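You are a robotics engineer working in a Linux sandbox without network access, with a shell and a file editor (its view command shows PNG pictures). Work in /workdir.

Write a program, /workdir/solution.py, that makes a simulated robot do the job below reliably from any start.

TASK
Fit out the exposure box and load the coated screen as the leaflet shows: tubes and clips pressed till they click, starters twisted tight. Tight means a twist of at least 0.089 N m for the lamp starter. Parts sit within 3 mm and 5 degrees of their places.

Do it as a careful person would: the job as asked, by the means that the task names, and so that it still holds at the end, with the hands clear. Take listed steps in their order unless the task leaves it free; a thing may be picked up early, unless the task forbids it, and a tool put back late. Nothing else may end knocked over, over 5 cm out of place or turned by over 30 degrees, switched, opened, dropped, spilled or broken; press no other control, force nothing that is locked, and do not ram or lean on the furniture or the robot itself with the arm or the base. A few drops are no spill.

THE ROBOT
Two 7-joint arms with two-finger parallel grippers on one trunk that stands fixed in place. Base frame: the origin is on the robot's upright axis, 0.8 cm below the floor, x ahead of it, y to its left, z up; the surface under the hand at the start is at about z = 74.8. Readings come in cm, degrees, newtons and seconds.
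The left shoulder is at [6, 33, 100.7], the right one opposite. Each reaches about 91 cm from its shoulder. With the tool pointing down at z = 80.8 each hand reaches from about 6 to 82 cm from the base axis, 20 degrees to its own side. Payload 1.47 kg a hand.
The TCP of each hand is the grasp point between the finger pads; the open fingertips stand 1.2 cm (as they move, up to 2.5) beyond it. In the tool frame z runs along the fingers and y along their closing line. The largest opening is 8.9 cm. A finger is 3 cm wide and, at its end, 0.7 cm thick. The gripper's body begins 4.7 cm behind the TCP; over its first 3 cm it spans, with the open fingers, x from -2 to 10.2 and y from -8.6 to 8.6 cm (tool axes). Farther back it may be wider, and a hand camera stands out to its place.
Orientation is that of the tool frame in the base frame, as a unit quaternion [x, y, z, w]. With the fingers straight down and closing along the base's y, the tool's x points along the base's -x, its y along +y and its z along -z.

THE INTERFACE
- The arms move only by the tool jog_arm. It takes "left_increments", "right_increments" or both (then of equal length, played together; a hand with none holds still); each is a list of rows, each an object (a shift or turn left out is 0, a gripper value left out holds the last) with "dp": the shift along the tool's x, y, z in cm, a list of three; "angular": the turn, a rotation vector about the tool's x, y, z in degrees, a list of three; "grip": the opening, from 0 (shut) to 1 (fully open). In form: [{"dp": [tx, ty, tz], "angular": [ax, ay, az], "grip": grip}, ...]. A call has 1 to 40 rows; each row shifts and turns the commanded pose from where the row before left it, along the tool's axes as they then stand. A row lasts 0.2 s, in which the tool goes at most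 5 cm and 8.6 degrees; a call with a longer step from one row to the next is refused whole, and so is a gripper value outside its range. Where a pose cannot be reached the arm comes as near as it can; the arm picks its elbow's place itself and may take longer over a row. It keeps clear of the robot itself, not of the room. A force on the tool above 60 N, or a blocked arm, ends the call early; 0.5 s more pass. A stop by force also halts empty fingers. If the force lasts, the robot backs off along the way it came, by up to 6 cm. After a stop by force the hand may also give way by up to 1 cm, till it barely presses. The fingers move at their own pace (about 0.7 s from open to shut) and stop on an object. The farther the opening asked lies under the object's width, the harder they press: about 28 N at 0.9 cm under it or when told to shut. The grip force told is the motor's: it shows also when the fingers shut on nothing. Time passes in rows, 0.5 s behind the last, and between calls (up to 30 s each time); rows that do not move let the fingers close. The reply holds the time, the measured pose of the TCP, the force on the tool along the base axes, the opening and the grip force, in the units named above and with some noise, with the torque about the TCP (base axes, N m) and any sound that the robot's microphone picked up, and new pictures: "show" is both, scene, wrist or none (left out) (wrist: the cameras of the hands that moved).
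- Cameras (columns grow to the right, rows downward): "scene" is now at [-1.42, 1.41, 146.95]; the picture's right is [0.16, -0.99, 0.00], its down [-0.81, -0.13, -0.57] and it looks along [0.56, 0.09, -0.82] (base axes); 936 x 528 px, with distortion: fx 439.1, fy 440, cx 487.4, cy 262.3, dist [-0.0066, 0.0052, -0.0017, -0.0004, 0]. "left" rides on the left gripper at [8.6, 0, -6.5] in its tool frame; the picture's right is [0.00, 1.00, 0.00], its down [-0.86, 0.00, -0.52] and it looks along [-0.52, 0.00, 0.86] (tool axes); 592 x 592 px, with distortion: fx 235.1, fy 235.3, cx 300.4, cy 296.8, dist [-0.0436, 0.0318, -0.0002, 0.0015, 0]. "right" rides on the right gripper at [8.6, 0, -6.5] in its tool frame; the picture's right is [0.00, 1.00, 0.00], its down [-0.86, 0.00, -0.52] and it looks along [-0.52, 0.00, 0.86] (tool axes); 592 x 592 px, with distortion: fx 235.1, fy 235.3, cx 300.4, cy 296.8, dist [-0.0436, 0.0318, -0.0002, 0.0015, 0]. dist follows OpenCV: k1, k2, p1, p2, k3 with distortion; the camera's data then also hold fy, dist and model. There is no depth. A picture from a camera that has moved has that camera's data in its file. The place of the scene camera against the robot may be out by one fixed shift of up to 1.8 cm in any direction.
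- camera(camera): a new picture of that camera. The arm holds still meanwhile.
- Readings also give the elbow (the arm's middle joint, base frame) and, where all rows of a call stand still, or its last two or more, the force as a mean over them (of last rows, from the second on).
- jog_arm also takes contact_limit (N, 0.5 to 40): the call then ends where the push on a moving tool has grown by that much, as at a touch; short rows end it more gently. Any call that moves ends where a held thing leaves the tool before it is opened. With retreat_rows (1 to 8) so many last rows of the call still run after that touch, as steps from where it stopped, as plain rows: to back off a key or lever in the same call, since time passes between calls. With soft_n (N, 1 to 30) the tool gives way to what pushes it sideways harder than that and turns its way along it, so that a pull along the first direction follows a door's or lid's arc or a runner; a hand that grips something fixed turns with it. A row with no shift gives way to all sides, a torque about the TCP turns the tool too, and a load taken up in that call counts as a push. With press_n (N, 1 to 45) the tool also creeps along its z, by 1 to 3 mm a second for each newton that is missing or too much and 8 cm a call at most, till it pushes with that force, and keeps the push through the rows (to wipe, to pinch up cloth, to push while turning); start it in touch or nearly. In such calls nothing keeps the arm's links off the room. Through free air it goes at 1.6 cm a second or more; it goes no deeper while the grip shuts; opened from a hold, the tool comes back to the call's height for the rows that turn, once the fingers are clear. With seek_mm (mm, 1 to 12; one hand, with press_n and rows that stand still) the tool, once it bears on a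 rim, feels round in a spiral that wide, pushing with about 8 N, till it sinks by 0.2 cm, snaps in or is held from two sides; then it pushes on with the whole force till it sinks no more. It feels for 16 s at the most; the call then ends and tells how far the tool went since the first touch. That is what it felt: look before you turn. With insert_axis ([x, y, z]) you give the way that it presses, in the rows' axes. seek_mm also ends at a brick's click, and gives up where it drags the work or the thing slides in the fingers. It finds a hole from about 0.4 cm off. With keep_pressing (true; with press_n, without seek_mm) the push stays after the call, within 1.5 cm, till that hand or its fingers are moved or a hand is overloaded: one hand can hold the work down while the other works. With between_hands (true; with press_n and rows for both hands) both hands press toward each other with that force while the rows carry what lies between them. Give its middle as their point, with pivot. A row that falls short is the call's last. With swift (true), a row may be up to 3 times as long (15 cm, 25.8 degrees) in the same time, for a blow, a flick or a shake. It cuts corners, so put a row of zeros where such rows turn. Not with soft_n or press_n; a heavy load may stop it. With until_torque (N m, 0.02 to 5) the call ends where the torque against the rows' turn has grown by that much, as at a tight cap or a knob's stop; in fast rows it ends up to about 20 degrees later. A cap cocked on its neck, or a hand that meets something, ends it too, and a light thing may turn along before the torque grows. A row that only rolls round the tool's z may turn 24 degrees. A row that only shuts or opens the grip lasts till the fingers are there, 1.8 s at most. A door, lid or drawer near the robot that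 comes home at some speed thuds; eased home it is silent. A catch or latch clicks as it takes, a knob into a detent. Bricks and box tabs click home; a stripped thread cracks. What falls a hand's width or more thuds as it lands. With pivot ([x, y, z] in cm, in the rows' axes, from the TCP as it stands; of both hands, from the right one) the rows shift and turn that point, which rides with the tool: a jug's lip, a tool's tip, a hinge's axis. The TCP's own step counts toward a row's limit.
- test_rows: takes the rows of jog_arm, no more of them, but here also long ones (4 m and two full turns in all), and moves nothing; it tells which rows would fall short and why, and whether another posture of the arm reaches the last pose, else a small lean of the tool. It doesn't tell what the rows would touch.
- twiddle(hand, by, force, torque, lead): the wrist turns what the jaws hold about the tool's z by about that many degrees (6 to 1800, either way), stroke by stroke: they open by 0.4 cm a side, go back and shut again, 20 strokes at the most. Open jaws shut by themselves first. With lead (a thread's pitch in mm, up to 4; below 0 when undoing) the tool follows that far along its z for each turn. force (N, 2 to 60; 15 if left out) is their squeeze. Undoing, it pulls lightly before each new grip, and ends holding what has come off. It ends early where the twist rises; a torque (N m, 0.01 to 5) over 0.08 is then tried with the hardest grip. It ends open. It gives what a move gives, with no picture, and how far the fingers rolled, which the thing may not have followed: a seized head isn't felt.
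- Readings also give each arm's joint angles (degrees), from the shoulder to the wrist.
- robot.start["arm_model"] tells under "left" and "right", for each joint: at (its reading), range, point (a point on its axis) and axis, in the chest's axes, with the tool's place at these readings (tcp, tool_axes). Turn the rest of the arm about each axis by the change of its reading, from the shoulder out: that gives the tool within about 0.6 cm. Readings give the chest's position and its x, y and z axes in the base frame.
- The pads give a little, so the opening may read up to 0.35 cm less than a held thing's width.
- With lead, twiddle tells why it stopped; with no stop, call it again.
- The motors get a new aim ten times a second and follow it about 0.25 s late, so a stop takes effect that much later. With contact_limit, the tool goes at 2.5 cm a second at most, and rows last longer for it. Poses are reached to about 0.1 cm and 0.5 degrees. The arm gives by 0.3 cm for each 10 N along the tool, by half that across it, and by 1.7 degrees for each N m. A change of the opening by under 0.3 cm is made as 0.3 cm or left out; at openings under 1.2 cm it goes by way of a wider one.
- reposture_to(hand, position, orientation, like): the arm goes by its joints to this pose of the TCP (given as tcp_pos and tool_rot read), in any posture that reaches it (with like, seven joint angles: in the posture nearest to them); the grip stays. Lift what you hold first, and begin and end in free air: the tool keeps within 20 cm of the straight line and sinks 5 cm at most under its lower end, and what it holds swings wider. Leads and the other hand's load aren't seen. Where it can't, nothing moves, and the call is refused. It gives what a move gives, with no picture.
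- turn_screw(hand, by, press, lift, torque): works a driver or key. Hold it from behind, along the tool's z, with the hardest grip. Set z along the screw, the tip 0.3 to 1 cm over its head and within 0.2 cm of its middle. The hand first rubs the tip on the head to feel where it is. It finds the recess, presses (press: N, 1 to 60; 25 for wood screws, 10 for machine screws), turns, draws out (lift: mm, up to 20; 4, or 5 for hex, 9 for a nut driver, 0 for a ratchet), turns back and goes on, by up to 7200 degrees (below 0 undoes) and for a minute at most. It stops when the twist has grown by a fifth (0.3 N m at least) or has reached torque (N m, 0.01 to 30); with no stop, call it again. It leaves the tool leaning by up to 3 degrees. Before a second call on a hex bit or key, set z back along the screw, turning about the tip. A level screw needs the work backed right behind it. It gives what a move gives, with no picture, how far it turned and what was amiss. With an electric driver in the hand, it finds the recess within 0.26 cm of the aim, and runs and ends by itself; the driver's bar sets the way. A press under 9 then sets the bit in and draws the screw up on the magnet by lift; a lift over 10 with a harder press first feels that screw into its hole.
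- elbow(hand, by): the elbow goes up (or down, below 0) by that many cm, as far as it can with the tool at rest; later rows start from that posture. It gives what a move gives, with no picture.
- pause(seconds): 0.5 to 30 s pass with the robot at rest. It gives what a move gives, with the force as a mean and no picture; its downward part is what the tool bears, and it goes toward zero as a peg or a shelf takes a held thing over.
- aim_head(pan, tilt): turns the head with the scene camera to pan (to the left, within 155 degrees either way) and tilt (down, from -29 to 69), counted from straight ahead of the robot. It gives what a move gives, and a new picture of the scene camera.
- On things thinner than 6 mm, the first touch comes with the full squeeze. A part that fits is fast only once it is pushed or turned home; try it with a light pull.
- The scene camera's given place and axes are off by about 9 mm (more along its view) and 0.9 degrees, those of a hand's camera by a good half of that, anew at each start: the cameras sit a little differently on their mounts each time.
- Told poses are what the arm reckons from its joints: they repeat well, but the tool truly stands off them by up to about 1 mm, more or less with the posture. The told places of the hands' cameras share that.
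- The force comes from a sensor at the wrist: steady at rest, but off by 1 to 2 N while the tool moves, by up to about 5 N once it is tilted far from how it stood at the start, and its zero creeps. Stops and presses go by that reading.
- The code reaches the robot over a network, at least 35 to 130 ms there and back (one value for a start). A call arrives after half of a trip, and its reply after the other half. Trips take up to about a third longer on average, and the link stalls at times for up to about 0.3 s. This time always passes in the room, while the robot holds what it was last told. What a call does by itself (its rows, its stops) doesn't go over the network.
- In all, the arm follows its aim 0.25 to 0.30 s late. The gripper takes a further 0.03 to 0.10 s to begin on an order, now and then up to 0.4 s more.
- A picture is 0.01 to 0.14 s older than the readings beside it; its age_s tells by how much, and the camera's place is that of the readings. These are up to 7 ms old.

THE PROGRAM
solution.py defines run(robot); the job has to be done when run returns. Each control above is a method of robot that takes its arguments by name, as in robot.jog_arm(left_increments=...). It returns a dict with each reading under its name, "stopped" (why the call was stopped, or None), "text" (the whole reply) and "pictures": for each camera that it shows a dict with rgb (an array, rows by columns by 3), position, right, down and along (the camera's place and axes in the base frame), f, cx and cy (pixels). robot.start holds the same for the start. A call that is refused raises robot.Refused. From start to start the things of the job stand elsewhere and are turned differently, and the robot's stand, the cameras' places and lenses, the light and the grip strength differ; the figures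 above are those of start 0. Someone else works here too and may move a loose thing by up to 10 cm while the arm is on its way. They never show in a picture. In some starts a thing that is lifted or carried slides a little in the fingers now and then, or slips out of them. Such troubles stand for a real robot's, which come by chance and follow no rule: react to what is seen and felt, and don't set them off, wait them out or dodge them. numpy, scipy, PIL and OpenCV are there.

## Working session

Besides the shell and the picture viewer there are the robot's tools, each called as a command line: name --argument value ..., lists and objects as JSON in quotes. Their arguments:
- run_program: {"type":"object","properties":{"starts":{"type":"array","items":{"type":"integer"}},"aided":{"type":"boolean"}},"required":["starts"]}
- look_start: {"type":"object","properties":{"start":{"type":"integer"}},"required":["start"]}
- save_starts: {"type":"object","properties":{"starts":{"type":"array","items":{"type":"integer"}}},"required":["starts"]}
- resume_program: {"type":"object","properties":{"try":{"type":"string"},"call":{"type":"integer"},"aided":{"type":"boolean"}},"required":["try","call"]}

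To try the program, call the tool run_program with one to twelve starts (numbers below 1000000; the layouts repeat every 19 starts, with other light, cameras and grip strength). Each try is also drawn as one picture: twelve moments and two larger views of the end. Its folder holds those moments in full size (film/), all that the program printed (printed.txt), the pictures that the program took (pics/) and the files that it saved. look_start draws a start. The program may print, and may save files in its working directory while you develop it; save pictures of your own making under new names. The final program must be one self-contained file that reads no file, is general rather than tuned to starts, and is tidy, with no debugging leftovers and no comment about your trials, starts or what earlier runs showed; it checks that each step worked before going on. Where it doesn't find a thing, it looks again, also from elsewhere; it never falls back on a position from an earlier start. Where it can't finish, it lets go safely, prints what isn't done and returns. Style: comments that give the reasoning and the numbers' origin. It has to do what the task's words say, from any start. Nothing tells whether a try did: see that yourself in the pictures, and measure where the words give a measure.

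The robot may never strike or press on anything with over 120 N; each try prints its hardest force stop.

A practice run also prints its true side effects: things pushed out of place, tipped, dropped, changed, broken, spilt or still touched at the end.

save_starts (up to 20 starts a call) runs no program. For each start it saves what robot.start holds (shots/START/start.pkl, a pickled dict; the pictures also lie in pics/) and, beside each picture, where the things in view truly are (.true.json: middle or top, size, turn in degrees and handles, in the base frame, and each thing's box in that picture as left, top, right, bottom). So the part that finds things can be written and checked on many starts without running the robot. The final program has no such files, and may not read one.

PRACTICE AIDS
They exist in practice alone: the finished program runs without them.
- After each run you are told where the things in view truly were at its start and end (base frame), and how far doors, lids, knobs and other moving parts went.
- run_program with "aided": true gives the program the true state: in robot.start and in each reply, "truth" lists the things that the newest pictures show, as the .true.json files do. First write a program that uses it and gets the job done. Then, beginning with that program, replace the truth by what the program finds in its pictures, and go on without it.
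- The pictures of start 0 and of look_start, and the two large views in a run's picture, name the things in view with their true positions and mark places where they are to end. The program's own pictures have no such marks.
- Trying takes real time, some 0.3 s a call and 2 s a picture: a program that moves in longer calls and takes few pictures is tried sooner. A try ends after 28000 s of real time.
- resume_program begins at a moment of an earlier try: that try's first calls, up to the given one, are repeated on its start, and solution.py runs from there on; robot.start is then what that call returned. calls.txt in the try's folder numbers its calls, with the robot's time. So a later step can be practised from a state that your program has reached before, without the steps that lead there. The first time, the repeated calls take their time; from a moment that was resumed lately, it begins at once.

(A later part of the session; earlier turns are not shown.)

```bash
cd /workdir && cat dev/p6_job.py
```

```text
# ---------------------------------------------------------------- the job

TIGHT = 0.089  # N m, from the task
TOUCH = 3.0  # N: a clear touch that shifts nothing
BEARABLE = 50  # N cm; a moment of 70 or more prises the fingers open
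SEATED = 0.2  # cm: the task allows 0.3, and the cameras are good to about 0.1


class Job:
    def __init__(self, robot):
        self.robot = robot
        self.arms = [Arm(robot, side) for side in ("left", "right")]
        self.bench = Bench()
        self.planner = Planner(self.bench, self.arms)
        self.focus = None  # where work was last done: the first place to look when something is amiss
        self.attempt = None  # the arm and the tool's pose of that work

    # -- getting about

    def other(self, arm):
        return self.arms[arm is self.arms[0]]

    def rest_pose(self, arm):
        """Out to its own side, where it is clear of the other arm and of the head's view."""
        return arm.polar(32, 45 * arm.sign, BENCH_GUESS + 32)

    def park(self, arm):
        if norm(arm.pose.p - self.rest_pose(arm).p) > 3:
            self.swing_to(arm, self.rest_pose(arm))

    def travel(self, arm, goal, opening=None):
        self.park(self.other(arm))
        self.swing_to(arm, goal, opening)

    def swing_to(self, arm, goal, opening=None):
        pace = 0.5 if arm.part and arm.lever() > 5 else 1.0  # a jolt could prise it from the fingers
        for _ in range(3):
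            arm.go(*self.planner.route(arm, goal), shift=pace * ROW_SHIFT, turning=pace * ROW_TURN, opening=opening)
            arm.raise_elbow()
            miss = arm.pose.step_to(goal)
            if norm(miss[:3]) < 1.5 and norm(miss[3:]) < 4:
                return
            # A joint has met its stop. Sort that out high up.
            high = arm.polar(45, heading(arm.pose.p - arm.shoulder), self.bench.level + 30)
            arm.go(arm.pose.moved(UP * max(high.p[2] - 4 - arm.pose.p[2], 0)))
            arm.reposture(high)
        raise Trouble("the arm does not get where it should")

    # -- looking

    def looks(self, arm, poses):
        views = []
        for pose in poses:
            self.travel(arm, pose, FULL_OPENING)
            views.append(arm.look())
        return views

    def sweep(self, arm):
        """Four pictures from above that cover all that the arm can reach."""
        poses = [arm.polar(radius, outward * arm.sign, self.bench.level + 29, 180, 0, 25)
                 for radius, outward in ((52, -42), (60, -10), (58, 25), (37, 10))]
        return self.looks(arm, [pose for pose in poses if self.bench.room(hand_cloud(8.0), [pose])[0] > 2])

    def look_at_box(self, arm):
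        return self.looks(arm, self.planner.viewpoints(arm, self.bench.box.pose([0, 0, 4]), 34))

    def glances(self):
        """Pictures of the whole bench, one by one as they are needed: from the head, then from the hands."""
        for aside, tilt in ((0, 48), (-20, 42), (20, 54)):
            reply = self.robot.aim_head(pan=self.robot.start["head pan, tilt"][0] + aside, tilt=tilt)
            yield View(reply["pictures"]["scene"])
        for arm in () if self.bench.box else self.arms:
            yield from self.sweep(arm)

    def find_box(self):
        """A first place for the box and for the leaflet behind it, good to some 3 cm."""
        bench, leaflets = self.bench, []
        for view in self.glances():
            bench.box = bench.box or next(iter(bench.find(BOX, [view], 1, [0], (2, 2, 2, 1, 1, 4))), None)
            if bench.box:
                behind = ((bench.box.pose.p[0] + 10, 115), both(45, bench.box.pose.p[1]))
                leaflets = bench.find(LEAFLET, [view], 1, [0], (2, 2, 0.5, FIXED, FIXED, 6), behind)
                if leaflets:
                    break
        if not bench.box:
            raise Trouble("the exposure box is not to be seen")
        drop = (BENCH_GUESS - bench.level) * UP  # the head's camera knows its own height less well than that
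        bench.fixtures += [leaflet.at(leaflet.pose.moved(drop)) for leaflet in leaflets]
        bench.box.pose = flat(bench.box.pose.p + drop, bench.box.pose.yaw)

    def calibrate(self, arm, views, sigma):
        """Find how the hand's camera sits, and with that where the box truly is and which way round."""
        box = self.bench.box
        box.pose, _ = fit(box, views, [], sigma, (32, 20, 14, 10, 6, 4), mount=arm.mount)
        box.pose = max((box.pose, box.pose @ flat(yaw=180)), key=lambda p: fit(box.at(p), views, [], sigma, (3, 2))[1])
        box.pose, share = fit(box, views, [], sigma, (3, 2, 2), mount=arm.mount)
        if share < SURE:
            raise Trouble(f"the {arm.side} camera does not make out the box")

    def survey(self):
        for arm in reversed(self.arms):
            arm.reposture(self.rest_pose(arm))
        self.find_box()
        views, sigma = [], (2, 2, 2, FIXED, FIXED, 3)
        for arm in sorted(self.arms, key=lambda a: norm(a.shoulder - self.bench.box.pose.p)):
            own = self.look_at_box(arm) + self.sweep(arm)
            self.calibrate(arm, [v for v in own if v.sees(self.bench.box.pose.p, [])], sigma)
            views, sigma = views + own, (0.05, 0.05, 0.03, FIXED, FIXED, 0.1)  # the arms agree to a millimetre
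        self.bench.review(views)
        self.bench.note_spots()

    def look_again(self, kind):
        """Bring the picture of the bench up to date: first where work was last done, then everywhere."""
        bench = self.bench
        # A part may lie on a board, on the box's floor, on the pane or the pad, or on the guides of its seat.
        on_guides = (bench.base(kind).pose @ kind.seats[0]).p[2] - kind.rests[0].p[2] + kind.lead / 2
        tops = [on_guides] + [p.pose.p[2] + top for p in bench.fitted.values()
                              for under, top in ((PANE, 0.5), (PAD, 3.0)) if p.kind is under]
        grounds = [0.7 * BOARD, 1.5, 3.0, *np.unique(np.round(vec(*tops) - bench.level))]
        if self.focus is not None:
            arm = min(self.arms, key=lambda a: norm(a.shoulder - self.focus))
            views = self.looks(arm, self.planner.viewpoints(arm, vec(*self.focus[:2], bench.level + 3), 30))
            area = [both(14 + kind.size, middle) for middle in self.focus[:2]]  # someone may move a thing by 10 cm
            bench.review(views, grounds, area=area, tumbled=True)
        if bench.missing(kind):
            views = [view for arm in self.arms for view in self.look_at_box(arm) + self.sweep(arm)]
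            bench.review(views, grounds, least=LIKELY, tumbled=True)  # the closer look before taking it will tell

    def aside(self, arm, pose):
        """A pose 7 cm to one side: a picture from there and one from the pose itself give depth."""
        poses = [pose.moved(7 * k * unit(pose.R[:, 1] * LEVEL)) for k in SIDES]
        score = np.minimum(arm.solve(poses)[1], 20 * (self.bench.room(hand_cloud(6.0), poses) - 1.5))
        return poses[np.argmax(score)] if score.max() > -3 else pose

    # -- taking

    def locate(self, part, views):
        """Fix a loose part from the newest views. Tells whether it lay still, for someone may move it."""
        bench, before = self.bench, part.pose
        if len(outline(part, views[-1], bench.things(part))[0]) <= 12:  # something is in front of it
            return True
        part.pose, share = bench.refit(part, views[-1:], (0.5, 0.5, 0.1, 2, 2, 4), (9, 5, 3, 2))
        still = norm(part.pose.p - before.p) < 0.8
        if len(views) > 1 and share > PRESENT and still:
            share = bench.measure(part, views, (4, 3, 2, 2)) - 0.05
        if share < PRESENT:
            bench.forget(part)
            raise Trouble(f"the {part.kind.name} is not where it was")
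        return still

    def pick(self, part, take, put):
        """Take a part, unless it lies so differently from what was thought that a new plan is needed."""
        arm, hold = take.arm, take.hold
        tool = take.pose @ hold.tool
        part.pose, self.focus, self.attempt = take.pose, take.pose.p, (arm, tool)
        clear = part.pose(part.cloud)[:, 2].max() - self.bench.level + 1.2
        self.travel(arm, self.aside(arm, self.bench.over(tool, max(clear + 2, 9))), take.opening)
        views = [arm.look()]
        self.locate(part, views)
        arm.go(self.bench.over(part.pose @ hold.tool, max(clear + 2, 9)), shift=2.0)
        self.descend(arm, self.bench.over(part.pose @ hold.tool, clear))
        views.append(arm.look())
        still = self.locate(part, views)
        if not still or norm(part.pose.p - take.pose.p) > 1.0 or angle_between(part.pose.axis, take.pose.axis) > 8:
            return False
        tool = part.pose @ hold.tool
        arm.settle(self.bench.over(tool, clear - 0.7))
        self.descend(arm, tool.moved(0.25 * UP))
        arm.tare()
        arm.settle(tool)
        if arm.push[2] > 1.5:  # a fingertip is on a board's edge
            arm.nudge(UP * (arm.push[2] / STIFFNESS[2] + 0.15))
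        self.close_on(arm, part, hold)
        self.bench.loose.remove(part)
        if part.kind is PANE:
            self.tip_up(arm, min(take.tip, put.tip), take.slide)
        arm.go(arm.pose.moved(4 * UP), shift=1.0)
        part.weight = max(-arm.push[2], 0) * (0.6 if part.tip else 1)  # a lid's far edge bears the rest
        if arm.lever() > 5:  # it will sag, and the way must allow for that
            self.measure_grasp(arm)
        return True

    def tip_up(self, arm, steepest, slide):
        """Weigh the pane while its far edge still rests, and tip it up till the fingers can bear its leverage.

        Its middle lies 10.7 cm from the pads, 8 degrees below the level."""
        part, level = arm.part, arm.part.pose
        arm.nudge(0.8 * UP)
        about_edge = 100 * arm.moment + np.cross(arm.pose.p - level(HINGE * LEVEL), arm.push)
        weight = max(about_edge @ level.R[:, 0] / HINGE[1], 1.0)
        part.tip = np.clip(np.degrees(np.arccos(min(BEARABLE / (10.7 * weight), 1))) - 8, 0, steepest)
        if part.tip:
            self.tip(arm, level, part.tip, slide)

    def tip(self, arm, level, degrees, slide=0.0):
        """Turn the held pane like a lid, till it stands at that angle over its level pose."""
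        now = angle_between(arm.part.pose.axis, level.axis)
        angles = np.linspace(now, degrees, 2 + int(abs(now - degrees) / 2))
        arm.go(*(level @ tipped(angle, slide) @ arm.grasp.inv() for angle in angles), shift=1.0)

    def descend(self, arm, pose):
        """Go gently, and back out if anything is in the way."""
        start = arm.pose
        arm.go(pose, shift=0.5, turning=4.0, contact_limit=5)
        if norm(arm.pose.p - pose.p) > 0.5:
            arm.go(start, shift=1.0)
            raise Trouble("something is in the hand's way")

    def close_on(self, arm, part, hold):
        opening = arm.width
        arm.grip(0)
        if abs(arm.width - hold.width) > 0.4:
            arm.grip(opening)
            raise Trouble(f"the fingers did not close on the {part.kind.name}")
        grasp = arm.pose.inv() @ part.pose
        pinched = grasp(hold.tool([0, 0, 1.5]))
        arm.part, arm.hold, arm.grasp = part, hold, grasp.moved([0, -pinched[1], 0])  # the pads centre it

    def measure_grasp(self, arm, suspect=False):
        """See how the part sits in the fingers now. Returns the picture, with the part as cover."""
        view, part = arm.look(), arm.part
        part.pose = fit_in_hand(part, arm.pose, view, self.bench.things(), suspect)
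        arm.grasp = arm.pose.inv() @ part.pose
        view.hand.append(part.at(part.pose))
        return view

    def hand_over(self, giver, hold):
        """Pass a starter between the hands, from a crosswise hold to one from its end or back.

        The two tools meet in a V in front of the chest, each on its own half of the starter."""
        taker, part = self.other(giver), giver.part
        across = giver if giver.hold is CROSSWISE else taker
        meeting = aimed([45, 0, self.bench.level + 21], -90 * across.sign, (0, -48)) @ CROSSWISE.tool.inv()
        self.travel(giver, meeting @ giver.hold.tool)
        self.focus = meeting.p
        self.measure_grasp(giver)
        slid = (giver.hold.tool @ giver.grasp).p
        if norm(slid) > 0.6:
            raise Trouble("the starter has slid in the fingers")
        # Along the starter the taker keeps its distance from the giver's fingers, wherever the starter is.
        tool = giver.pose @ giver.hold.tool.inv() @ Pose([*slid[:2], 0.08]) @ hold.tool
        if hold is CROSSWISE:
            tool = tool.moved(-0.16 * meeting.axis)
        way_in = tool.axis if hold is CROSSWISE else -meeting.axis
        self.swing_to(taker, tool.moved(-9 * way_in), hold.width + 1.4)
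        taker.settle(tool.moved(-3 * way_in))
        self.descend(taker, tool)
        self.close_on(taker, part, hold)
        giver.let_go()
        giver.grip(hold.width + 1.2)
        giver.go(giver.pose.moved(-6 * giver.pose.axis if giver is across else 6 * meeting.axis), shift=1.5)

    # -- placing

    def hover(self, put, goal, lead, again=False):
        """Bring the held part to just over the place where its guides begin; return the tool's last pose.

        goal() gives the part's pose in its place, by what is known at the time."""
        bench, arm, part = self.bench, put.arm, put.arm.part

        def above(height):
            """A heavy pane keeps its far edge down; 2.5 degrees raise its tab by 1 cm."""
            return (goal() @ tipped(2.5 * height) if part.tip else goal().moved(height * UP)) @ arm.grasp.inv()

        self.focus, self.attempt, views = goal().p, (arm, goal() @ arm.hold.tool), []
        if not again:
            pose = goal().moved((lead + 3) * UP) @ tipped(part.tip, put.slide) @ arm.grasp.inv()
            self.travel(arm, bench.over(pose, 9.2, arm.grasp(part.cloud)))
        if part.tip:
            self.tip(arm, goal(), 10, put.slide)
        for height in (lead + 3.0, lead + 0.5):
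            if views or again:
                self.descend(arm, above(height))
            views.append(self.measure_grasp(arm, again))
            if bench.box.hull.distance(bench.box.pose.local(goal().p)) < 3:
                bench.follow_box(views)
        arm.settle(above(0.7 if part.tip else height))
        arm.tare()
        arm.clicked = False
        return above(0)

    def feel_for_hole(self, arm, force):
        """Whether the part sank into a hole nearby, or proved to be in one."""
        reply = arm.jog([STILL] * 3, press_n=force, seek_mm=4, insert_axis=(-UP @ arm.pose.R).tolist())
        arm.jog([STILL] * 2)
        return "sank" in (reply["stopped"] or "")

    def push_home(self, arm, tool):
        """A push fit may need up to 42 N. It gets what it needs in stages, all under the robot's stop at 60."""
        arm.press(tool, 16)
        for force in (26, 35, 44, 52):
            if not arm.clicked and arm.push[2] > 8:
                arm.shove(force)
        return arm.clicked

    def seat_tube(self, arm, tool):
        """Between its two holders there is only 0.15 cm of play; on top of one it stops 1.9 cm high."""
        return arm.press(tool, TOUCH) < 1.0 and arm.press(tool, 2 * TOUCH) < 0.4

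    def click_in(self, arm, tube):
        """Press a tube home from above with the shut fingertips; between the pads it would slide at 28 N."""
        clear, top = arm.pose, tube.pose(tube.cloud)[:, 2].max() - self.bench.level
        tool = self.bench.over(tube.pose @ arm.hold.tool, top, hand_cloud(0.0))
        arm.grip(0)
        arm.settle(tool.moved(0.5 * UP))
        arm.tare()
        self.push_home(arm, tool)
        arm.relax()
        arm.go(clear, shift=1.0)
        if not arm.clicked:
            raise Trouble("the tube does not click")

    def seat_clip(self, arm, tool):
        """Its hole is tight; on top of the stud it stops 1 cm high."""
        if arm.press(tool, TOUCH) > 0.6 and not arm.clicked:
            self.feel_for_hole(arm, 12)
        return arm.pose.p[2] - tool.p[2] < 0.85 and self.push_home(arm, tool)

    def seat_starter(self, arm, tool):
        """A bayonet: a quarter turn clockwise to a stop, turned on till the twist is well over TIGHT.

        Upside down, a starter turns freely."""
        if arm.press(tool, TOUCH) > 0.2 and not self.feel_for_hole(arm, 8):
            return False
        part, start, turned, twist = arm.part, arm.pose, 0.0, 0.0
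        for _ in range(70):
            if turned > 120 or (turned > 80 and twist > 2 * TIGHT):
                break
            # Against the stop each degree adds 0.6 N m, so the steps are small where it may come.
            near_stop = turned > 86 and (turned < 93 or twist > 0.35 * TIGHT)
            spin = vec(0, 0, 0, 0, 0, -0.6 if near_stop else -8 if turned < 76 else -3)
            if start.step_to(arm.pose)[5] < -40 and not self.planner.allows(arm, arm.pose.nudged(spin, part.pose.p)):
                self.wind_back(arm, start)
            before, step = arm.pose, arm.pose.step_to(arm.pose.nudged(spin, part.pose.p))
            arm.nudge(step[:3] + 0.7 * (arm.push - 4 * UP) / STIFFNESS, step[3:])
            turned -= before.step_to(arm.pose)[5]
            twist = (arm.moment + np.cross(arm.pose.p - part.pose.p, arm.push) / 100)[2]
            self.twists = getattr(self, "twists", []) + ["%.0f:%.2f" % (turned, twist)]  #DEV
        # It would turn as freely on the socket's rim, but there it stands 0.5 cm higher.
        part.upside_down = twist < 0.4 * TIGHT and arm.pose.p[2] - tool.p[2] < 0.3
        return twist > 1.15 * TIGHT

    def wind_back(self, arm, start):
        """Take a new grip on a half-turned starter, with the hand as it was at the start."""
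        arm.relax()
        back, part = arm.pose.step_to(start)[5], arm.let_go()
        arm.grip(arm.hold.width + 0.6)
        arm.go(*(arm.pose.nudged(vec(0, 0, 0, 0, 0, back * k / 12), part.pose.p) for k in range(1, 13)))
        part.pose = part.pose.nudged(vec(0, 0, 0, 0, 0, back))
        self.close_on(arm, part, arm.hold)

    def lay_in(self, arm, tool):
        """The pane, screen, pad and weights lie loose between guides, with about 0.15 cm of play.

        What has come down on a low guide slips off it when it is moved round in a small ring. The pad's
        guides are high enough to be felt. A weight is left alone once it is in, or it would drag the pad."""
        kind, force = arm.part.kind, arm.part.weight + TOUCH / 2
        high = arm.press(tool, force)
        if high > min(kind.lead, 0.8) + 0.3:
            return False
        for k, radius in enumerate([0, 0] if kind is PAD else [0.1, 0.16] + [0.22] * 7 + [0.12] * 3 + [0, 0]):
            miss = flat(tool.p, 52 * k)([radius, 0, 0]) - arm.pose.p
            if kind is WEIGHT and (-miss[2] < max(0.18, high - 0.18) or norm(arm.push[:2]) > 0.6 * force):
                break
            arm.nudge(miss * LEVEL + (arm.push - force * UP) / STIFFNESS)
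            self.twists = getattr(self, "twists", []) + ["%.2f:%.1f/%.1f" % (arm.pose.p[2] - tool.p[2], norm(arm.push[:2]), arm.push[2])]  #DEV
        return arm.pose.p[2] - tool.p[2] < 0.45

    def release(self, arm, opening):
        """Open and rise straight up; the part is a loose thing again till it has been checked."""
        arm.relax()
        part = arm.let_go()
        self.bench.loose.append(part)
        arm.grip(opening)
        top = part.pose(part.cloud)[:, 2].max() - self.bench.level
        arm.go(self.bench.over(arm.pose, top + 1.5), shift=1.0)
        return part

    def set_down(self, put):
        arm = put.arm
        arm.press(self.hover(put, lambda: put.pose, 0.6), arm.part.weight + TOUCH / 2)
        return self.release(arm, put.opening)

    def turn_over(self, arm):
        """Lay an upside-down starter on the board, to be taken by its other end."""
        self.hand_over(arm, CROSSWISE)
        put = self.planner.put_down(self.other(arm))
        if not put:
            raise Trouble("there is no place to lay the starter down")
        part = self.set_down(put)
        part.pose, part.ends_known, part.upside_down = part.pose @ END_FOR_END, True, False

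    def place(self, put, seat):
        arm, bench = put.arm, self.bench
        part, kind, base = arm.part, arm.part.kind, bench.base(arm.part.kind)
        within = base.pose.inv() @ put.pose
        fasten = {TUBE: self.seat_tube, STARTER: self.seat_starter, CLIP: self.seat_clip}.get(kind)
        # The first try aims nearer to the box's middle than the base lies, so that the play of stacked parts
        # does not add up. The last two aim off along the tool's x, the way that the camera judges worst.
        inward = 0.6 * (bench.box.pose.p - base.pose.p) * LEVEL
        for tries, off in enumerate((0, 0, 0.15, -0.15)):
            tool = self.hover(put, lambda: base.pose @ within, kind.lead, again=tries > 0)
            tool = tool.moved(off * unit(tool.R[:, 0] * LEVEL) if tries else inward)
            if (fasten(arm, tool) or self.holds_fast(arm, tool)) if fasten else self.lay_in(arm, tool):
                break
            if not part.tip:
                arm.go(arm.pose.moved((kind.lead + 3) * UP), shift=0.5)
            if part.upside_down:
                return self.turn_over(arm)
        else:
            raise Trouble(f"the {kind.name} does not go home")
        self.release(arm, put.opening)
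        part.pose = base.pose @ within
        if kind is TUBE and not arm.clicked:
            self.click_in(arm, part)
        if not fasten:  # the others have told by a click or by their twist that they are home
            self.check_laid(arm, part, within)
        bench.loose.remove(part)
        bench.fitted[seat] = part

    def holds_fast(self, arm, tool):
        """Whether a part is home after all: it clicks as the push eases, or sits low and stands a light pull."""
        arm.relax()
        for _ in range(5 if arm.pose.p[2] - tool.p[2] < 0.35 else 0):
            if arm.clicked or arm.push[2] < -2.5:
                arm.nudge(arm.push / STIFFNESS)
                return True
            arm.bear(-1.5)
        return arm.clicked

    def check_laid(self, arm, part, within):
        """Measure the part against its seat from two sides. If it is off it stays loose, to be taken again."""
        views = [arm.look()]
        raised = self.bench.over(arm.pose.moved(4 * UP), 13)
        arm.go(raised, self.aside(arm, raised), shift=2.0)
        views.append(arm.look())
        self.bench.follow_box(views)
        base = self.bench.base(part.kind)
        if base.kind is PAD:  # it lies loose itself
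            base.pose = fit(base, views, self.bench.things(), (0.1, 0.1, FIXED, FIXED, FIXED, 0.3))[0]
        if not self.bench.lies_at(part, base.pose @ within, views, SEATED):
            raise Trouble(f"the {part.kind.name} is not in its place")

    # -- the whole

    def empty_hands(self):
        """Put down whatever is held: on a known level spot, or else gently on what lies below."""
        for arm in self.arms:
            with contextlib.suppress(Trouble):
                put = arm.part and self.planner.put_down(arm)
                if put and not arm.part.tip:
                    self.set_down(put)
            if arm.part:
                part, self.focus = arm.part, arm.part.pose.p
                with contextlib.suppress(Trouble):
                    arm.go(arm.pose.moved(UP * (self.bench.level - arm.pose.p[2])), shift=0.3, contact_limit=TOUCH)
                    if part.tip:
                        self.tip(arm, part.pose @ tipped(-angle_between(part.pose.axis, UP)), 1)
                    self.release(arm, arm.width + 1.0)

    def fit_all(self, kind):
        """One step of the leaflet. After any mishap: hands empty, look again, plan again."""
        bench, mishaps, unsure = self.bench, 0, False
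        for _ in range(12 * len(kind.seats)):
            if not bench.empty_seats(kind):
                return
            try:
                if unsure or bench.missing(kind) == len(bench.empty_seats(kind)):
                    self.look_again(kind)
                unsure = False
                move = self.planner.next_move(kind)
                if not self.pick(move.part, move.take, move.put):
                    continue
                if move.put.arm is not move.take.arm:
                    self.hand_over(move.take.arm, move.put.hold)
                if move.seat:
                    self.place(move.put, move.seat)
                else:
                    self.set_down(move.put)
            except (Trouble, self.robot.Refused) as trouble:
                print(f"{kind.name}: {trouble}")
                self.planner.failures += [self.attempt] if self.attempt and mishaps else []
                self.empty_hands()
                if getattr(trouble, "place", None) is not None:
                    self.focus = trouble.place
                mishaps, unsure = mishaps + 1, True
                if mishaps > 4 + 2 * len(kind.seats):
                    break
        raise Trouble(f"cannot fit every {kind.name}")

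    def inspect(self):
        """A last look from three sides at all that is not under the pane."""
        bench = self.bench
        views = self.look_at_box(min(self.arms, key=lambda arm: norm(arm.shoulder - bench.box.pose.p)))
        bench.follow_box(views)
        for seat, part in list(bench.fitted.items()):
            if ORDER.index(part.kind) > ORDER.index(PANE) and not bench.lies_at(part, part.pose, views, 0.3):
                bench.loose.append(bench.fitted.pop(seat))

    def undone(self):
        return [f"{len(seats)} x {kind.name}" for kind in ORDER if (seats := self.bench.empty_seats(kind))]


def run(robot):
    job = Job(robot)
    try:
        job.survey()
        for kind in ORDER:
            job.fit_all(kind)
        job.inspect()
    except (Trouble, robot.Refused) as trouble:
        print(f"Stopped: {trouble}.")
    for arm in job.arms:
        with contextlib.suppress(Trouble, robot.Refused):
            job.park(arm)
    print("Not fitted: " + ", ".join(job.undone()) if job.undone() else "All parts are fitted.")
```

```bash
cd /workdir && cat dev/p5_bench.py
```

```text
# ---------------------------------------------------------------- what stands where

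BENCH_GUESS = 74.3  # the bench is at about 74.8, and the robot stands up to 1 cm higher or lower
WORK_AREA = ((15, 110), (-85, 105))  # all that the two arms can reach in front of the robot
SURE = 0.45  # share of its outline that a thing shows in fair light; look-alikes stay under it
LIKELY = 0.35  # enough where the thing is expected, or where a closer look is to follow
PRESENT = 0.25  # the share that it shows even in shade; a bare board gives about 0.1
LOOSE = (0.5, 0.5, 0.4, 15, 15, 15)  # how far a found thing may be off its first guess, cm and degrees
FIXED = 1e-3


class Bench:
    """What is known to stand where."""

    def __init__(self):
        self.box = None
        self.fixtures = [Thing(TRUNK, Pose())]
        self.loose = []
        self.fitted = {}  # seat: the part in it
        self.spots = collections.defaultdict(list)  # kind: (thing, pose on it) where it can be put down meanwhile
        self.mirages = collections.defaultdict(list)  # kind: places where one was not there on a closer look

    @property
    def level(self):
        return self.box.pose.p[2] if self.box else BENCH_GUESS

    def things(self, but=None):
        return [t for t in (self.box, *self.fixtures, *self.loose, *self.fitted.values()) if t and t is not but]

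    def base(self, kind):
        """The thing that parts of this kind sit on."""
        return self.box if kind.base is BOX else self.fitted[kind.base.seats[0]]

    def squatter(self, kind, seat):
        """A loose part that lies at this seat without being properly in it."""
        place = self.base(kind).pose(seat.p)
        return next((part for part in self.loose if part.kind is kind and norm(part.pose.p - place) < 3), None)

    def empty_seats(self, kind):
        return [seat for seat in kind.seats if seat not in self.fitted]

    def missing(self, kind):
        return len(kind.seats) - sum(t.kind is kind for t in self.things())

    def gap(self, points, but=None):
        """How near the points come to the box, the leaflet or a part."""
        return min((thing.distance(points).min() for thing in self.things(but) if thing.kind), default=3)

    def room(self, cloud, poses, but=None):
        """For each pose, how near the points that ride with it come to anything; one cloud, or one each."""
        clouds = np.broadcast_to(cloud, (len(poses), *np.shape(cloud)[-2:]))
        points = np.vstack([pose(own) for pose, own in zip(poses, clouds)])
        gaps = points[:, 2] - self.level
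        low, high = points.min(0) - 3, points.max(0) + 3
        for thing in self.things(but):
            corners = thing.pose(thing.hull.cloud())
            if (corners.max(0) > low).all() and (corners.min(0) < high).all():
                near = points[:, 2] < corners[:, 2].max() + 3
                gaps[near] = np.minimum(gaps[near], thing.distance(points[near]))
        return np.minimum(gaps.reshape(len(poses), -1).min(1), 3)

    def over(self, pose, height, cloud=hand_cloud(4.0)):
        """The pose raised, if need be, till the lowest point that rides with it is that high over the bench."""
        return pose.moved(UP * max(self.level + height - pose(cloud)[:, 2].min(), 0))

    def find(self, kind, views, count, grounds, sigma=LOOSE, area=WORK_AREA, least=SURE, tumbled=False):
        """Up to `count` things of a kind, besides the known ones, that show that share of their outline.

        What has `tumbled` may lean on something, so the likeliest places are then tried at a slant too."""
        def near(pose):
            return sorted((view for view in views if view.shows(view.project(pose.p), -20)),
                          key=lambda view: norm(view.pose.p - pose.p))

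        def merit(result):
            return result[1] - 0.1 * sum(norm(result[0].p - p) < 2 for p in self.mirages[kind])

        known, tried, found = self.things(), [], []
        for ground, rest in itertools.product(grounds, kind.rests):
            for pose in suggest(kind, rest, views, known, self.level + ground, area, count + 5):
                if len(near(pose)) >= min(len(views), 2):
                    tried.append(fit(kind.at(pose), near(pose), known, sigma))
        for _ in range(2 if tumbled else 0):
            tried.sort(key=merit, reverse=True)
            if sum(merit(result) > 0.6 for result in tried) < count:
                tried[:5] = [self.refit(kind.at(pose), near(pose)[:5], (1, 1, 1, 15, 15, 15), (10, 6, 3, 2),
                                        (12,) if kind.size > 5 else (30, 60, 100)) for pose, _ in tried[:5]]
        for result in sorted(tried, key=merit, reverse=True):
            thing = kind.at(result[0])
            points = thing.pose(thing.cloud)
            if merit(result) > least and min([self.gap(points)] + [t.distance(points).min() for t in found]) > -0.55:
                found.append(thing)
        self.tried = tried  #DEV
        return found[:count]

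    def refit(self, part, views, sigma, reaches, tilts=()):
        """Like fit(), but also from poses to which the outline would not lead: slid along itself, or tilted."""
        def attempt(start):
            """A pose that reaches into the bench hides a part of its outline there, and must not gain by that."""
            pose, share = fit(part.at(start), views, self.things(part), sigma, reaches)
            return pose, share / 2 if tilts and pose(part.cloud)[:, 2].min() < self.level - 0.3 else share

        pose, share = attempt(part.pose)
        level = part.levelled(pose, part.kind.rests[:1])
        starts = [level.nudged(np.r_[0, 0, 0, flat(yaw=yaw)([tilt, 0, 0])], pose(part.solids[0].middle))
                  for tilt in tilts for yaw in range(0, 360, 60)]
        starts += [pose.moved(1.3 * k * way) for way in pose.R.T[part.hull.half > 7]
                   for k in (-4, -3, -2, -1, 1, 2, 3, 4) if share < 0.8]
        for other, better in map(attempt, starts):
            if better > share + 0.03:
                pose, share = other, better
        return pose, share

    def measure(self, part, views, reaches=(6, 3, 2, 2)):
        """Fix a loose part from two or more views; returns the share of its outline that they show.

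        It lies level or is propped on a board's edge. Any much smaller tilt is noise."""
        pose, share = self.refit(part, views, LOOSE, reaches, (17,) if part.kind is CLIP else ())
        if angle_between(pose.axis, part.levelled(pose).axis) < 0.75 * np.degrees(BOARD / (2 * part.kind.size)):
            pose = fit(part.at(part.levelled(pose)), views, self.things(part), (*LOOSE[:3], FIXED, FIXED, 5), (2, 2))[0]
        part.pose = pose
        return share

    def forget(self, part):
        self.loose.remove(part)
        self.mirages[part.kind].append(part.pose.p)

    def review(self, views, grounds=(0.7 * BOARD,), **search):
        """Bring the loose parts up to date with the views: forget what has gone and find what is missing."""
        def plain(part):
            return [view for view in views if view.sees(part.pose(part.hull.middle), self.things(part))]

        self.recover_box([view for view in views if view.sees(self.box.pose.p, [])])
        for part in self.loose[:]:
            if len(plain(part)) > 1 and self.measure(part, plain(part)) < LIKELY:
                self.loose.remove(part)
        for kind in (SCREEN, PANE, PAD, TUBE, CLIP, WEIGHT, STARTER):  # the plainest first: they explain most
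            found = self.find(kind, views, self.missing(kind), grounds, **search) if self.missing(kind) else []
            self.loose += found
            for part in found:
                self.measure(part, plain(part), (3, 2))

    def note_spots(self):
        """Places that are known to be level: where something lies level, under the tubes, and on the pane."""
        for part in self.loose:
            if part.kind is TUBE:
                rack = Thing(RACK, flat(part.pose.p, heading(part.pose.axis)))
                self.fixtures.append(rack)
                self.add_spots(rack, flat([0, 0, -1.3]), (STARTER, CLIP, WEIGHT))
            if part.kind is PANE:
                for j, k in itertools.product(SIDES, SIDES):
                    self.add_spots(part, flat([10 * j, 4.5 * k, 0.5]), (STARTER, CLIP))
                for yaw in (0, 45, -45):
                    self.add_spots(part.at(part.pose), flat(yaw=yaw), (SCREEN, PAD))
            if part.kind is TUBE or part.pose.axis[2] > 0.99 + 0.009 * (not part.kind.period):
                self.spots[part.kind].append((part.at(part.pose), Pose()))

    def add_spots(self, thing, place, kinds):
        """On a slope, what can roll is only laid along the fall."""
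        ways = heading(UP @ thing.pose.R) + np.arange(0, 360, 90 if thing.pose.axis[2] > 0.9999 else 180)
        for kind in kinds:
            self.spots[kind] += [(thing, place @ flat(yaw=yaw) @ rest) for rest in kind.rests
                                 for yaw in ((0,) if rest.axis[2] > 0.9 else ways)]

    def lies_at(self, part, goal, views, limit):
        """Measure a part, and tell whether it is within `limit` cm of a pose, and 15 degrees for each cm."""
        pose, share = fit(part.at(goal), views, self.things(part), (0.3, 0.3, 0.2, 2, 2, 2))
        off = goal.step_to(pose)
        there = share > PRESENT and max(norm(off[:2]), abs(off[2]), norm(off[3:]) / 15) < limit
        part.pose = goal.nudged(off * [1, 1, 0, 0, 0, 1]) if there else pose
        return there

    def move_box(self, pose):
        """The fitted parts go along with the box."""
        step, pivot = self.box.pose.step_to(pose), self.box.pose.p
        for thing in (self.box, *self.fitted.values()):
            thing.pose = thing.pose.nudged(step, pivot)

    def follow_box(self, views):
        """Fix the box anew. Each arm's told poses are off in their own way, and pressing can shift it."""
        pose, share = fit(self.box, views, self.things(), (0.3, 0.3, 0.1, FIXED, FIXED, 0.5),
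                          riders=list(self.fitted.values()))
        if share < LIKELY:
            raise Trouble("the box is not where it was")
        self.move_box(pose)

    def recover_box(self, views):
        """If someone has moved the box, find it again; they move things by 10 cm at the most."""
        box, sigma = self.box, (1, 1, FIXED, FIXED, FIXED, 3)
        riders = list(self.fitted.values())
        if len(views) < 2:
            return None
        pose, share = fit(box, views, self.things(), sigma, riders=riders)
        if share > SURE:
            return self.move_box(pose)
        before = box.pose
        for guess in suggest(BOX, Pose(), views, [], self.level, [both(32, middle) for middle in before.p[:2]], 4):
            self.move_box(flat(guess.p, before.yaw + wrap(guess.yaw - before.yaw, 180)))
            pose, share = fit(box, views, self.things(), sigma, (14, 9, 6, 3, 2, 2), riders=riders)
            if share > SURE:
                return self.move_box(pose)
        return self.move_box(before)


# ---------------------------------------------------------------- planning

# pose: the part's, as it is held. tip, slide: how far and in which way the arm can tip the pane up there.
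Option = collections.namedtuple("Option", "cost arm hold pose opening tip slide", defaults=(0, 0))
Move = collections.namedtuple("Move", "cost part take put seat")  # no seat: it is only put down on the way
NO_WAY = 1e3
IMPOSSIBLE = Move(NO_WAY, None, None, None, None)
DETOUR = 4.0  # the cost of putting a part down and taking it anew; 12 degrees of lean cost 1


def cost_of(choice):
    return choice.cost


def cheapest(pairs):
    """Of pairs of a key and an Option, a dict of the cheapest Option for each key."""
    return dict(sorted(pairs, key=lambda pair: -pair[1].cost))


class Planner:
    """Chooses arms, holds and ways that are within reach and clear of everything."""

    def __init__(self, bench, arms):
        self.bench, self.arms = bench, arms
        self.failures = []  # (arm, tool pose) of each try that went wrong, so that the next is made otherwise

    def options(self, part, poses, holds, taking, turns=(Pose(),)):
        """The cheapest Option for each arm and hold, of those that serve the part at one of the poses.

        `turns` are the poses, in its own frame, that the part is to be turned through there."""
        pairs = [(hold, pose) for hold in holds for pose in poses if (pose @ hold.tool).axis[2] < -0.5]
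        if not pairs:
            return {}
        tools = [pose @ turned @ hold.tool for hold, pose in pairs for turned in turns]

        def least(values):
            return np.reshape(values, (len(pairs), -1)).min(1)

        # The fingers come in with 0.8 cm to spare on each side, or with 0.3 where it is cramped.
        gaps, widths = (1.6, 0.6), np.repeat([hold.width for hold, _ in pairs], len(turns))
        room = np.array([least(self.bench.room([hand_cloud(w + gap) for w in widths], tools, part)) for gap in gaps])
        cramp = np.where(room > 0.08, 4 * np.maximum(0.7 - room, 0), NO_WAY) + [[0.0], [1.0]]
        effort = cramp.min(0) + [hold.cost + angle_between((pose @ hold.tool).axis, -UP) / 12 for hold, pose in pairs]
        if taking:
            effort += NO_WAY * (least(self.bench.room([jaw_cloud(w) for w in widths], tools, part)) < 0.08)
            sights = unit([tool(CAMERA) + 2 * UP - poses[0].p for tool in tools])
            effort += 2.5 * (least(cast(self.bench.things(part), poses[0].p + 0.3 * UP, sights)[0]) < 15)
        usable = []
        for arm in self.arms:
            spare = least(np.minimum(arm.solve(tools)[1], arm.solve([t.moved(9 * UP) for t in tools])[1] + 4))
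            wound = -least(-np.abs(arm.bearings(tools) - 180))
            cost = effort + wound / 300 + np.where(spare > 0, np.maximum(15 - spare, 0) / 6, NO_WAY)
            for failed in (tool for who, tool in self.failures if who is arm):
                cost += DETOUR * (least([norm(t.p - failed.p) / 4 + norm(t.R - failed.R) for t in tools]) < 1)
            for k in np.flatnonzero(cost < NO_WAY):
                hold, pose = pairs[k]
                usable.append(((arm, hold), Option(cost[k], arm, hold, pose, hold.width + gaps[cramp[:, k].argmin()])))
        return cheapest(usable)

    def lifting_options(self, kind, *where):
        """The pane's weight is only known once it is held, so holds that can tip it up far are preferred."""
        if kind is not PANE:
            return self.options(*where)
        return cheapest((key, option._replace(cost=option.cost + (58 - tip) / 4 + slide, tip=tip, slide=slide))
                        for tip, slide in ((0, 0), *itertools.product((58, 46, 34), (0, 0.2, 0.42)))
                        for key, option in self.options(*where, [tipped(tip * k / 4, slide) for k in range(5)]).items())

    def twisting_options(self, *where):
        """A starter needs a good quarter turn, if need be in two strokes."""
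        return cheapest((key, option._replace(cost=option.cost + price)) for n, price in ((5, 0), (3, DETOUR))
                        for key, option in self.options(*where, [flat(yaw=-26 * k) for k in range(n)]).items())

    def takes(self, part, pose, either_end):
        kind = part.kind
        if kind is STARTER and abs(pose.axis[2]) < 0.7:  # its holds are made for a level frame
            poses = [p for p in kind.twins(pose, either_end) if abs(p.R[2, 1]) < 0.1]
            return self.options(part, poses, [CROSSWISE, *FETCHING], True)
        return self.lifting_options(kind, part, kind.twins(pose, kind is TUBE), kind.holds, True)

    def puts(self, kind, seat):
        goals = kind.twins(self.bench.base(kind).pose @ seat, kind is TUBE)
        where = self.bench.squatter(kind, seat), goals, kind.holds, False
        return self.twisting_options(*where) if kind is STARTER else self.lifting_options(kind, *where)

    def stopovers(self, part):
        """For each free spot, the Options for setting the part down there, or for taking it from there."""
        result = []
        for thing, place in self.bench.spots[part.kind]:
            rest = thing.pose @ place
            points = rest(part.cloud)
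            if self.bench.gap(points[points[:, 2] > points[:, 2].min() + 0.45], part) > 0.05:
                result.append(self.takes(part, rest, False))
        return result

    def put_down(self, arm):
        """The best Option for being rid of what an arm holds; an upside-down starter must then offer its other end."""
        def cost(put):
            takes = self.takes(part, put.pose @ END_FOR_END, False) if sockets else {}
            return put.cost + min((self.leg(None, None, takes, puts).cost for puts in sockets), default=0)

        part, key = arm.part, (arm, arm.hold)
        sockets = [self.puts(STARTER, seat) for seat in self.bench.empty_seats(STARTER) if part.upside_down]
        return min((there[key] for there in self.stopovers(part) if key in there), key=cost, default=None)

    @staticmethod
    def leg(part, seat, takes, puts, onward=0.0):
        """The cheapest Move without a stop: one hand and one hold, or a starter passed to the other hand."""
        pairs = [(take, puts[key]) for key, take in takes.items() if key in puts]
        pairs += [(take, put) for take in takes.values() if take.hold is CROSSWISE
                  for put in puts.values() if put.arm is not take.arm and put.hold in STARTER.holds]
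        return min((Move(take.cost + put.cost + onward, part, take, put, seat) for take, put in pairs),
                   key=cost_of, default=IMPOSSIBLE)

    def onward_costs(self, stopovers, puts):
        """For each stopover, the cost of going on from there to the seat, with one more stop at the most."""
        direct = [DETOUR + self.leg(None, None, there, puts).cost for there in stopovers]
        best = np.argsort(direct)[:6]
        return [min(cost, *(DETOUR + self.leg(None, None, there, stopovers[k], direct[k]).cost for k in best))
                for there, cost in zip(stopovers, direct)]

    def best_move(self, part, seat, takes, puts, stopovers, onward):
        """The first leg of the cheapest way that gets a part to a seat."""
        if self.bench.squatter(part.kind, seat) not in (None, part):
            return IMPOSSIBLE
        askew = part.kind is CLIP and part.pose.axis[2] < 0.995  # its hole is tight, so better stand it level first
        return min([self.leg(part, seat, takes, puts, 2 * DETOUR * askew),
                    *(self.leg(part, None, takes, there, cost) for there, cost in zip(stopovers, onward))], key=cost_of)

    def next_move(self, kind):
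        """Pair the loose parts with the empty seats as cheaply as can be, and begin with the easiest."""
        parts = [part for part in self.bench.loose if part.kind is kind]
        seats = self.bench.empty_seats(kind)
        if not parts:
            raise Trouble(f"no {kind.name} is to be seen")
        takes = {part: self.takes(part, part.pose, not part.ends_known) for part in parts}
        puts = {seat: self.puts(kind, seat) for seat in seats}
        for roundabout in (False, True):
            stopovers = self.stopovers(parts[0].at(Pose())) if roundabout else []
            onward = {seat: self.onward_costs(stopovers, puts[seat]) for seat in seats}
            table = {(part, seat): self.best_move(part, seat, takes[part], puts[seat], stopovers, onward[seat])
                     for part in parts for seat in seats}
            moves = min(([table[pair] for pair in zip(parts, order)]
                         for order in itertools.permutations(seats, len(parts))),
                        key=lambda pairing: sum(move.cost for move in pairing))
            if max(move.cost for move in moves) < 2 * DETOUR:
                break
        move = min(moves, key=cost_of)
        if move.cost >= NO_WAY:  # perhaps they do not lie as was thought, so they are to be sought afresh
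            for part in parts:
                self.bench.forget(part)
            raise Trouble(f"no hand can take the {kind.name} to its place", parts[0].pose.p)
        return move

    def allows(self, arm, pose):
        return arm.solve([pose])[1][0] > -9 and self.bench.room(hand_cloud(arm.hold.width), [pose])[0] > 0.08

    def route(self, arm, goal):
        """The lowest way to a pose that keeps the hand and its load clear of everything."""
        cloud = hand_cloud(np.ceil(min(arm.width, 8.0)))
        if arm.part:
            cloud = np.vstack([cloud, arm.grasp(arm.part.cloud)])
        # 8.5 cm is over any loose part, also one that was moved unseen.
        for height, tuck in itertools.product((8.5, 10, 11.5, 14, 16, 18, 23, 29), (99, 72, 64, 55, 46)):
            poses = arm.route(*(self.bench.over(pose, height, cloud) for pose in (arm.pose, goal)), tuck)
            spare = arm.solve([arm.pose, *poses])[1]
            if self.bench.room(cloud, poses).min() > 1.2 and spare.min() >= min(spare[0] - 2, -9):
                return poses + [goal]
        raise Trouble("there is no free way for the arm")

    def viewpoints(self, arm, target, distance, number=3):
        """Poses from which the hand's camera sees a point, from as different sides as the arm allows."""
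        poses, flaws = [], []
        for yaw, lean, more in itertools.product(range(0, 360, 12), (0, 20, -15, -30), (0, 8)):
            tool = aimed((0, 0, 0), yaw, (0, lean))
            # A ray 24 degrees off the tool's axis passes the fingers well.
            poses.append(tool.moved(target - tool(CAMERA + (distance + more) * turn([0, -24, 0])[:, 2])))
            flaws.append(abs(lean) / 3 + more)
        usable = (arm.solve(poses)[1] > 5) & (self.bench.room(hand_cloud(8.0), poses) > 2.9)
        usable &= [norm((pose.p - arm.shoulder)[:2]) > 26 for pose in poses]
        poses, flaws = [pose for pose, ok in zip(poses, usable) if ok], np.array(flaws)[usable]
        if not poses:
            return []
        eyes = np.array([pose(CAMERA) for pose in poses])
        chosen = [int(np.argmin(arm.bearings(poses) / 8 + flaws))]
        while len(chosen) < number:
            apart = np.min([np.linalg.norm(eyes - eyes[k], axis=1) for k in chosen], 0)
            chosen.append(int(np.argmax(apart - flaws)))
        return sorted((poses[k] for k in chosen), key=lambda pose: arm.bearings([pose])[0])
```

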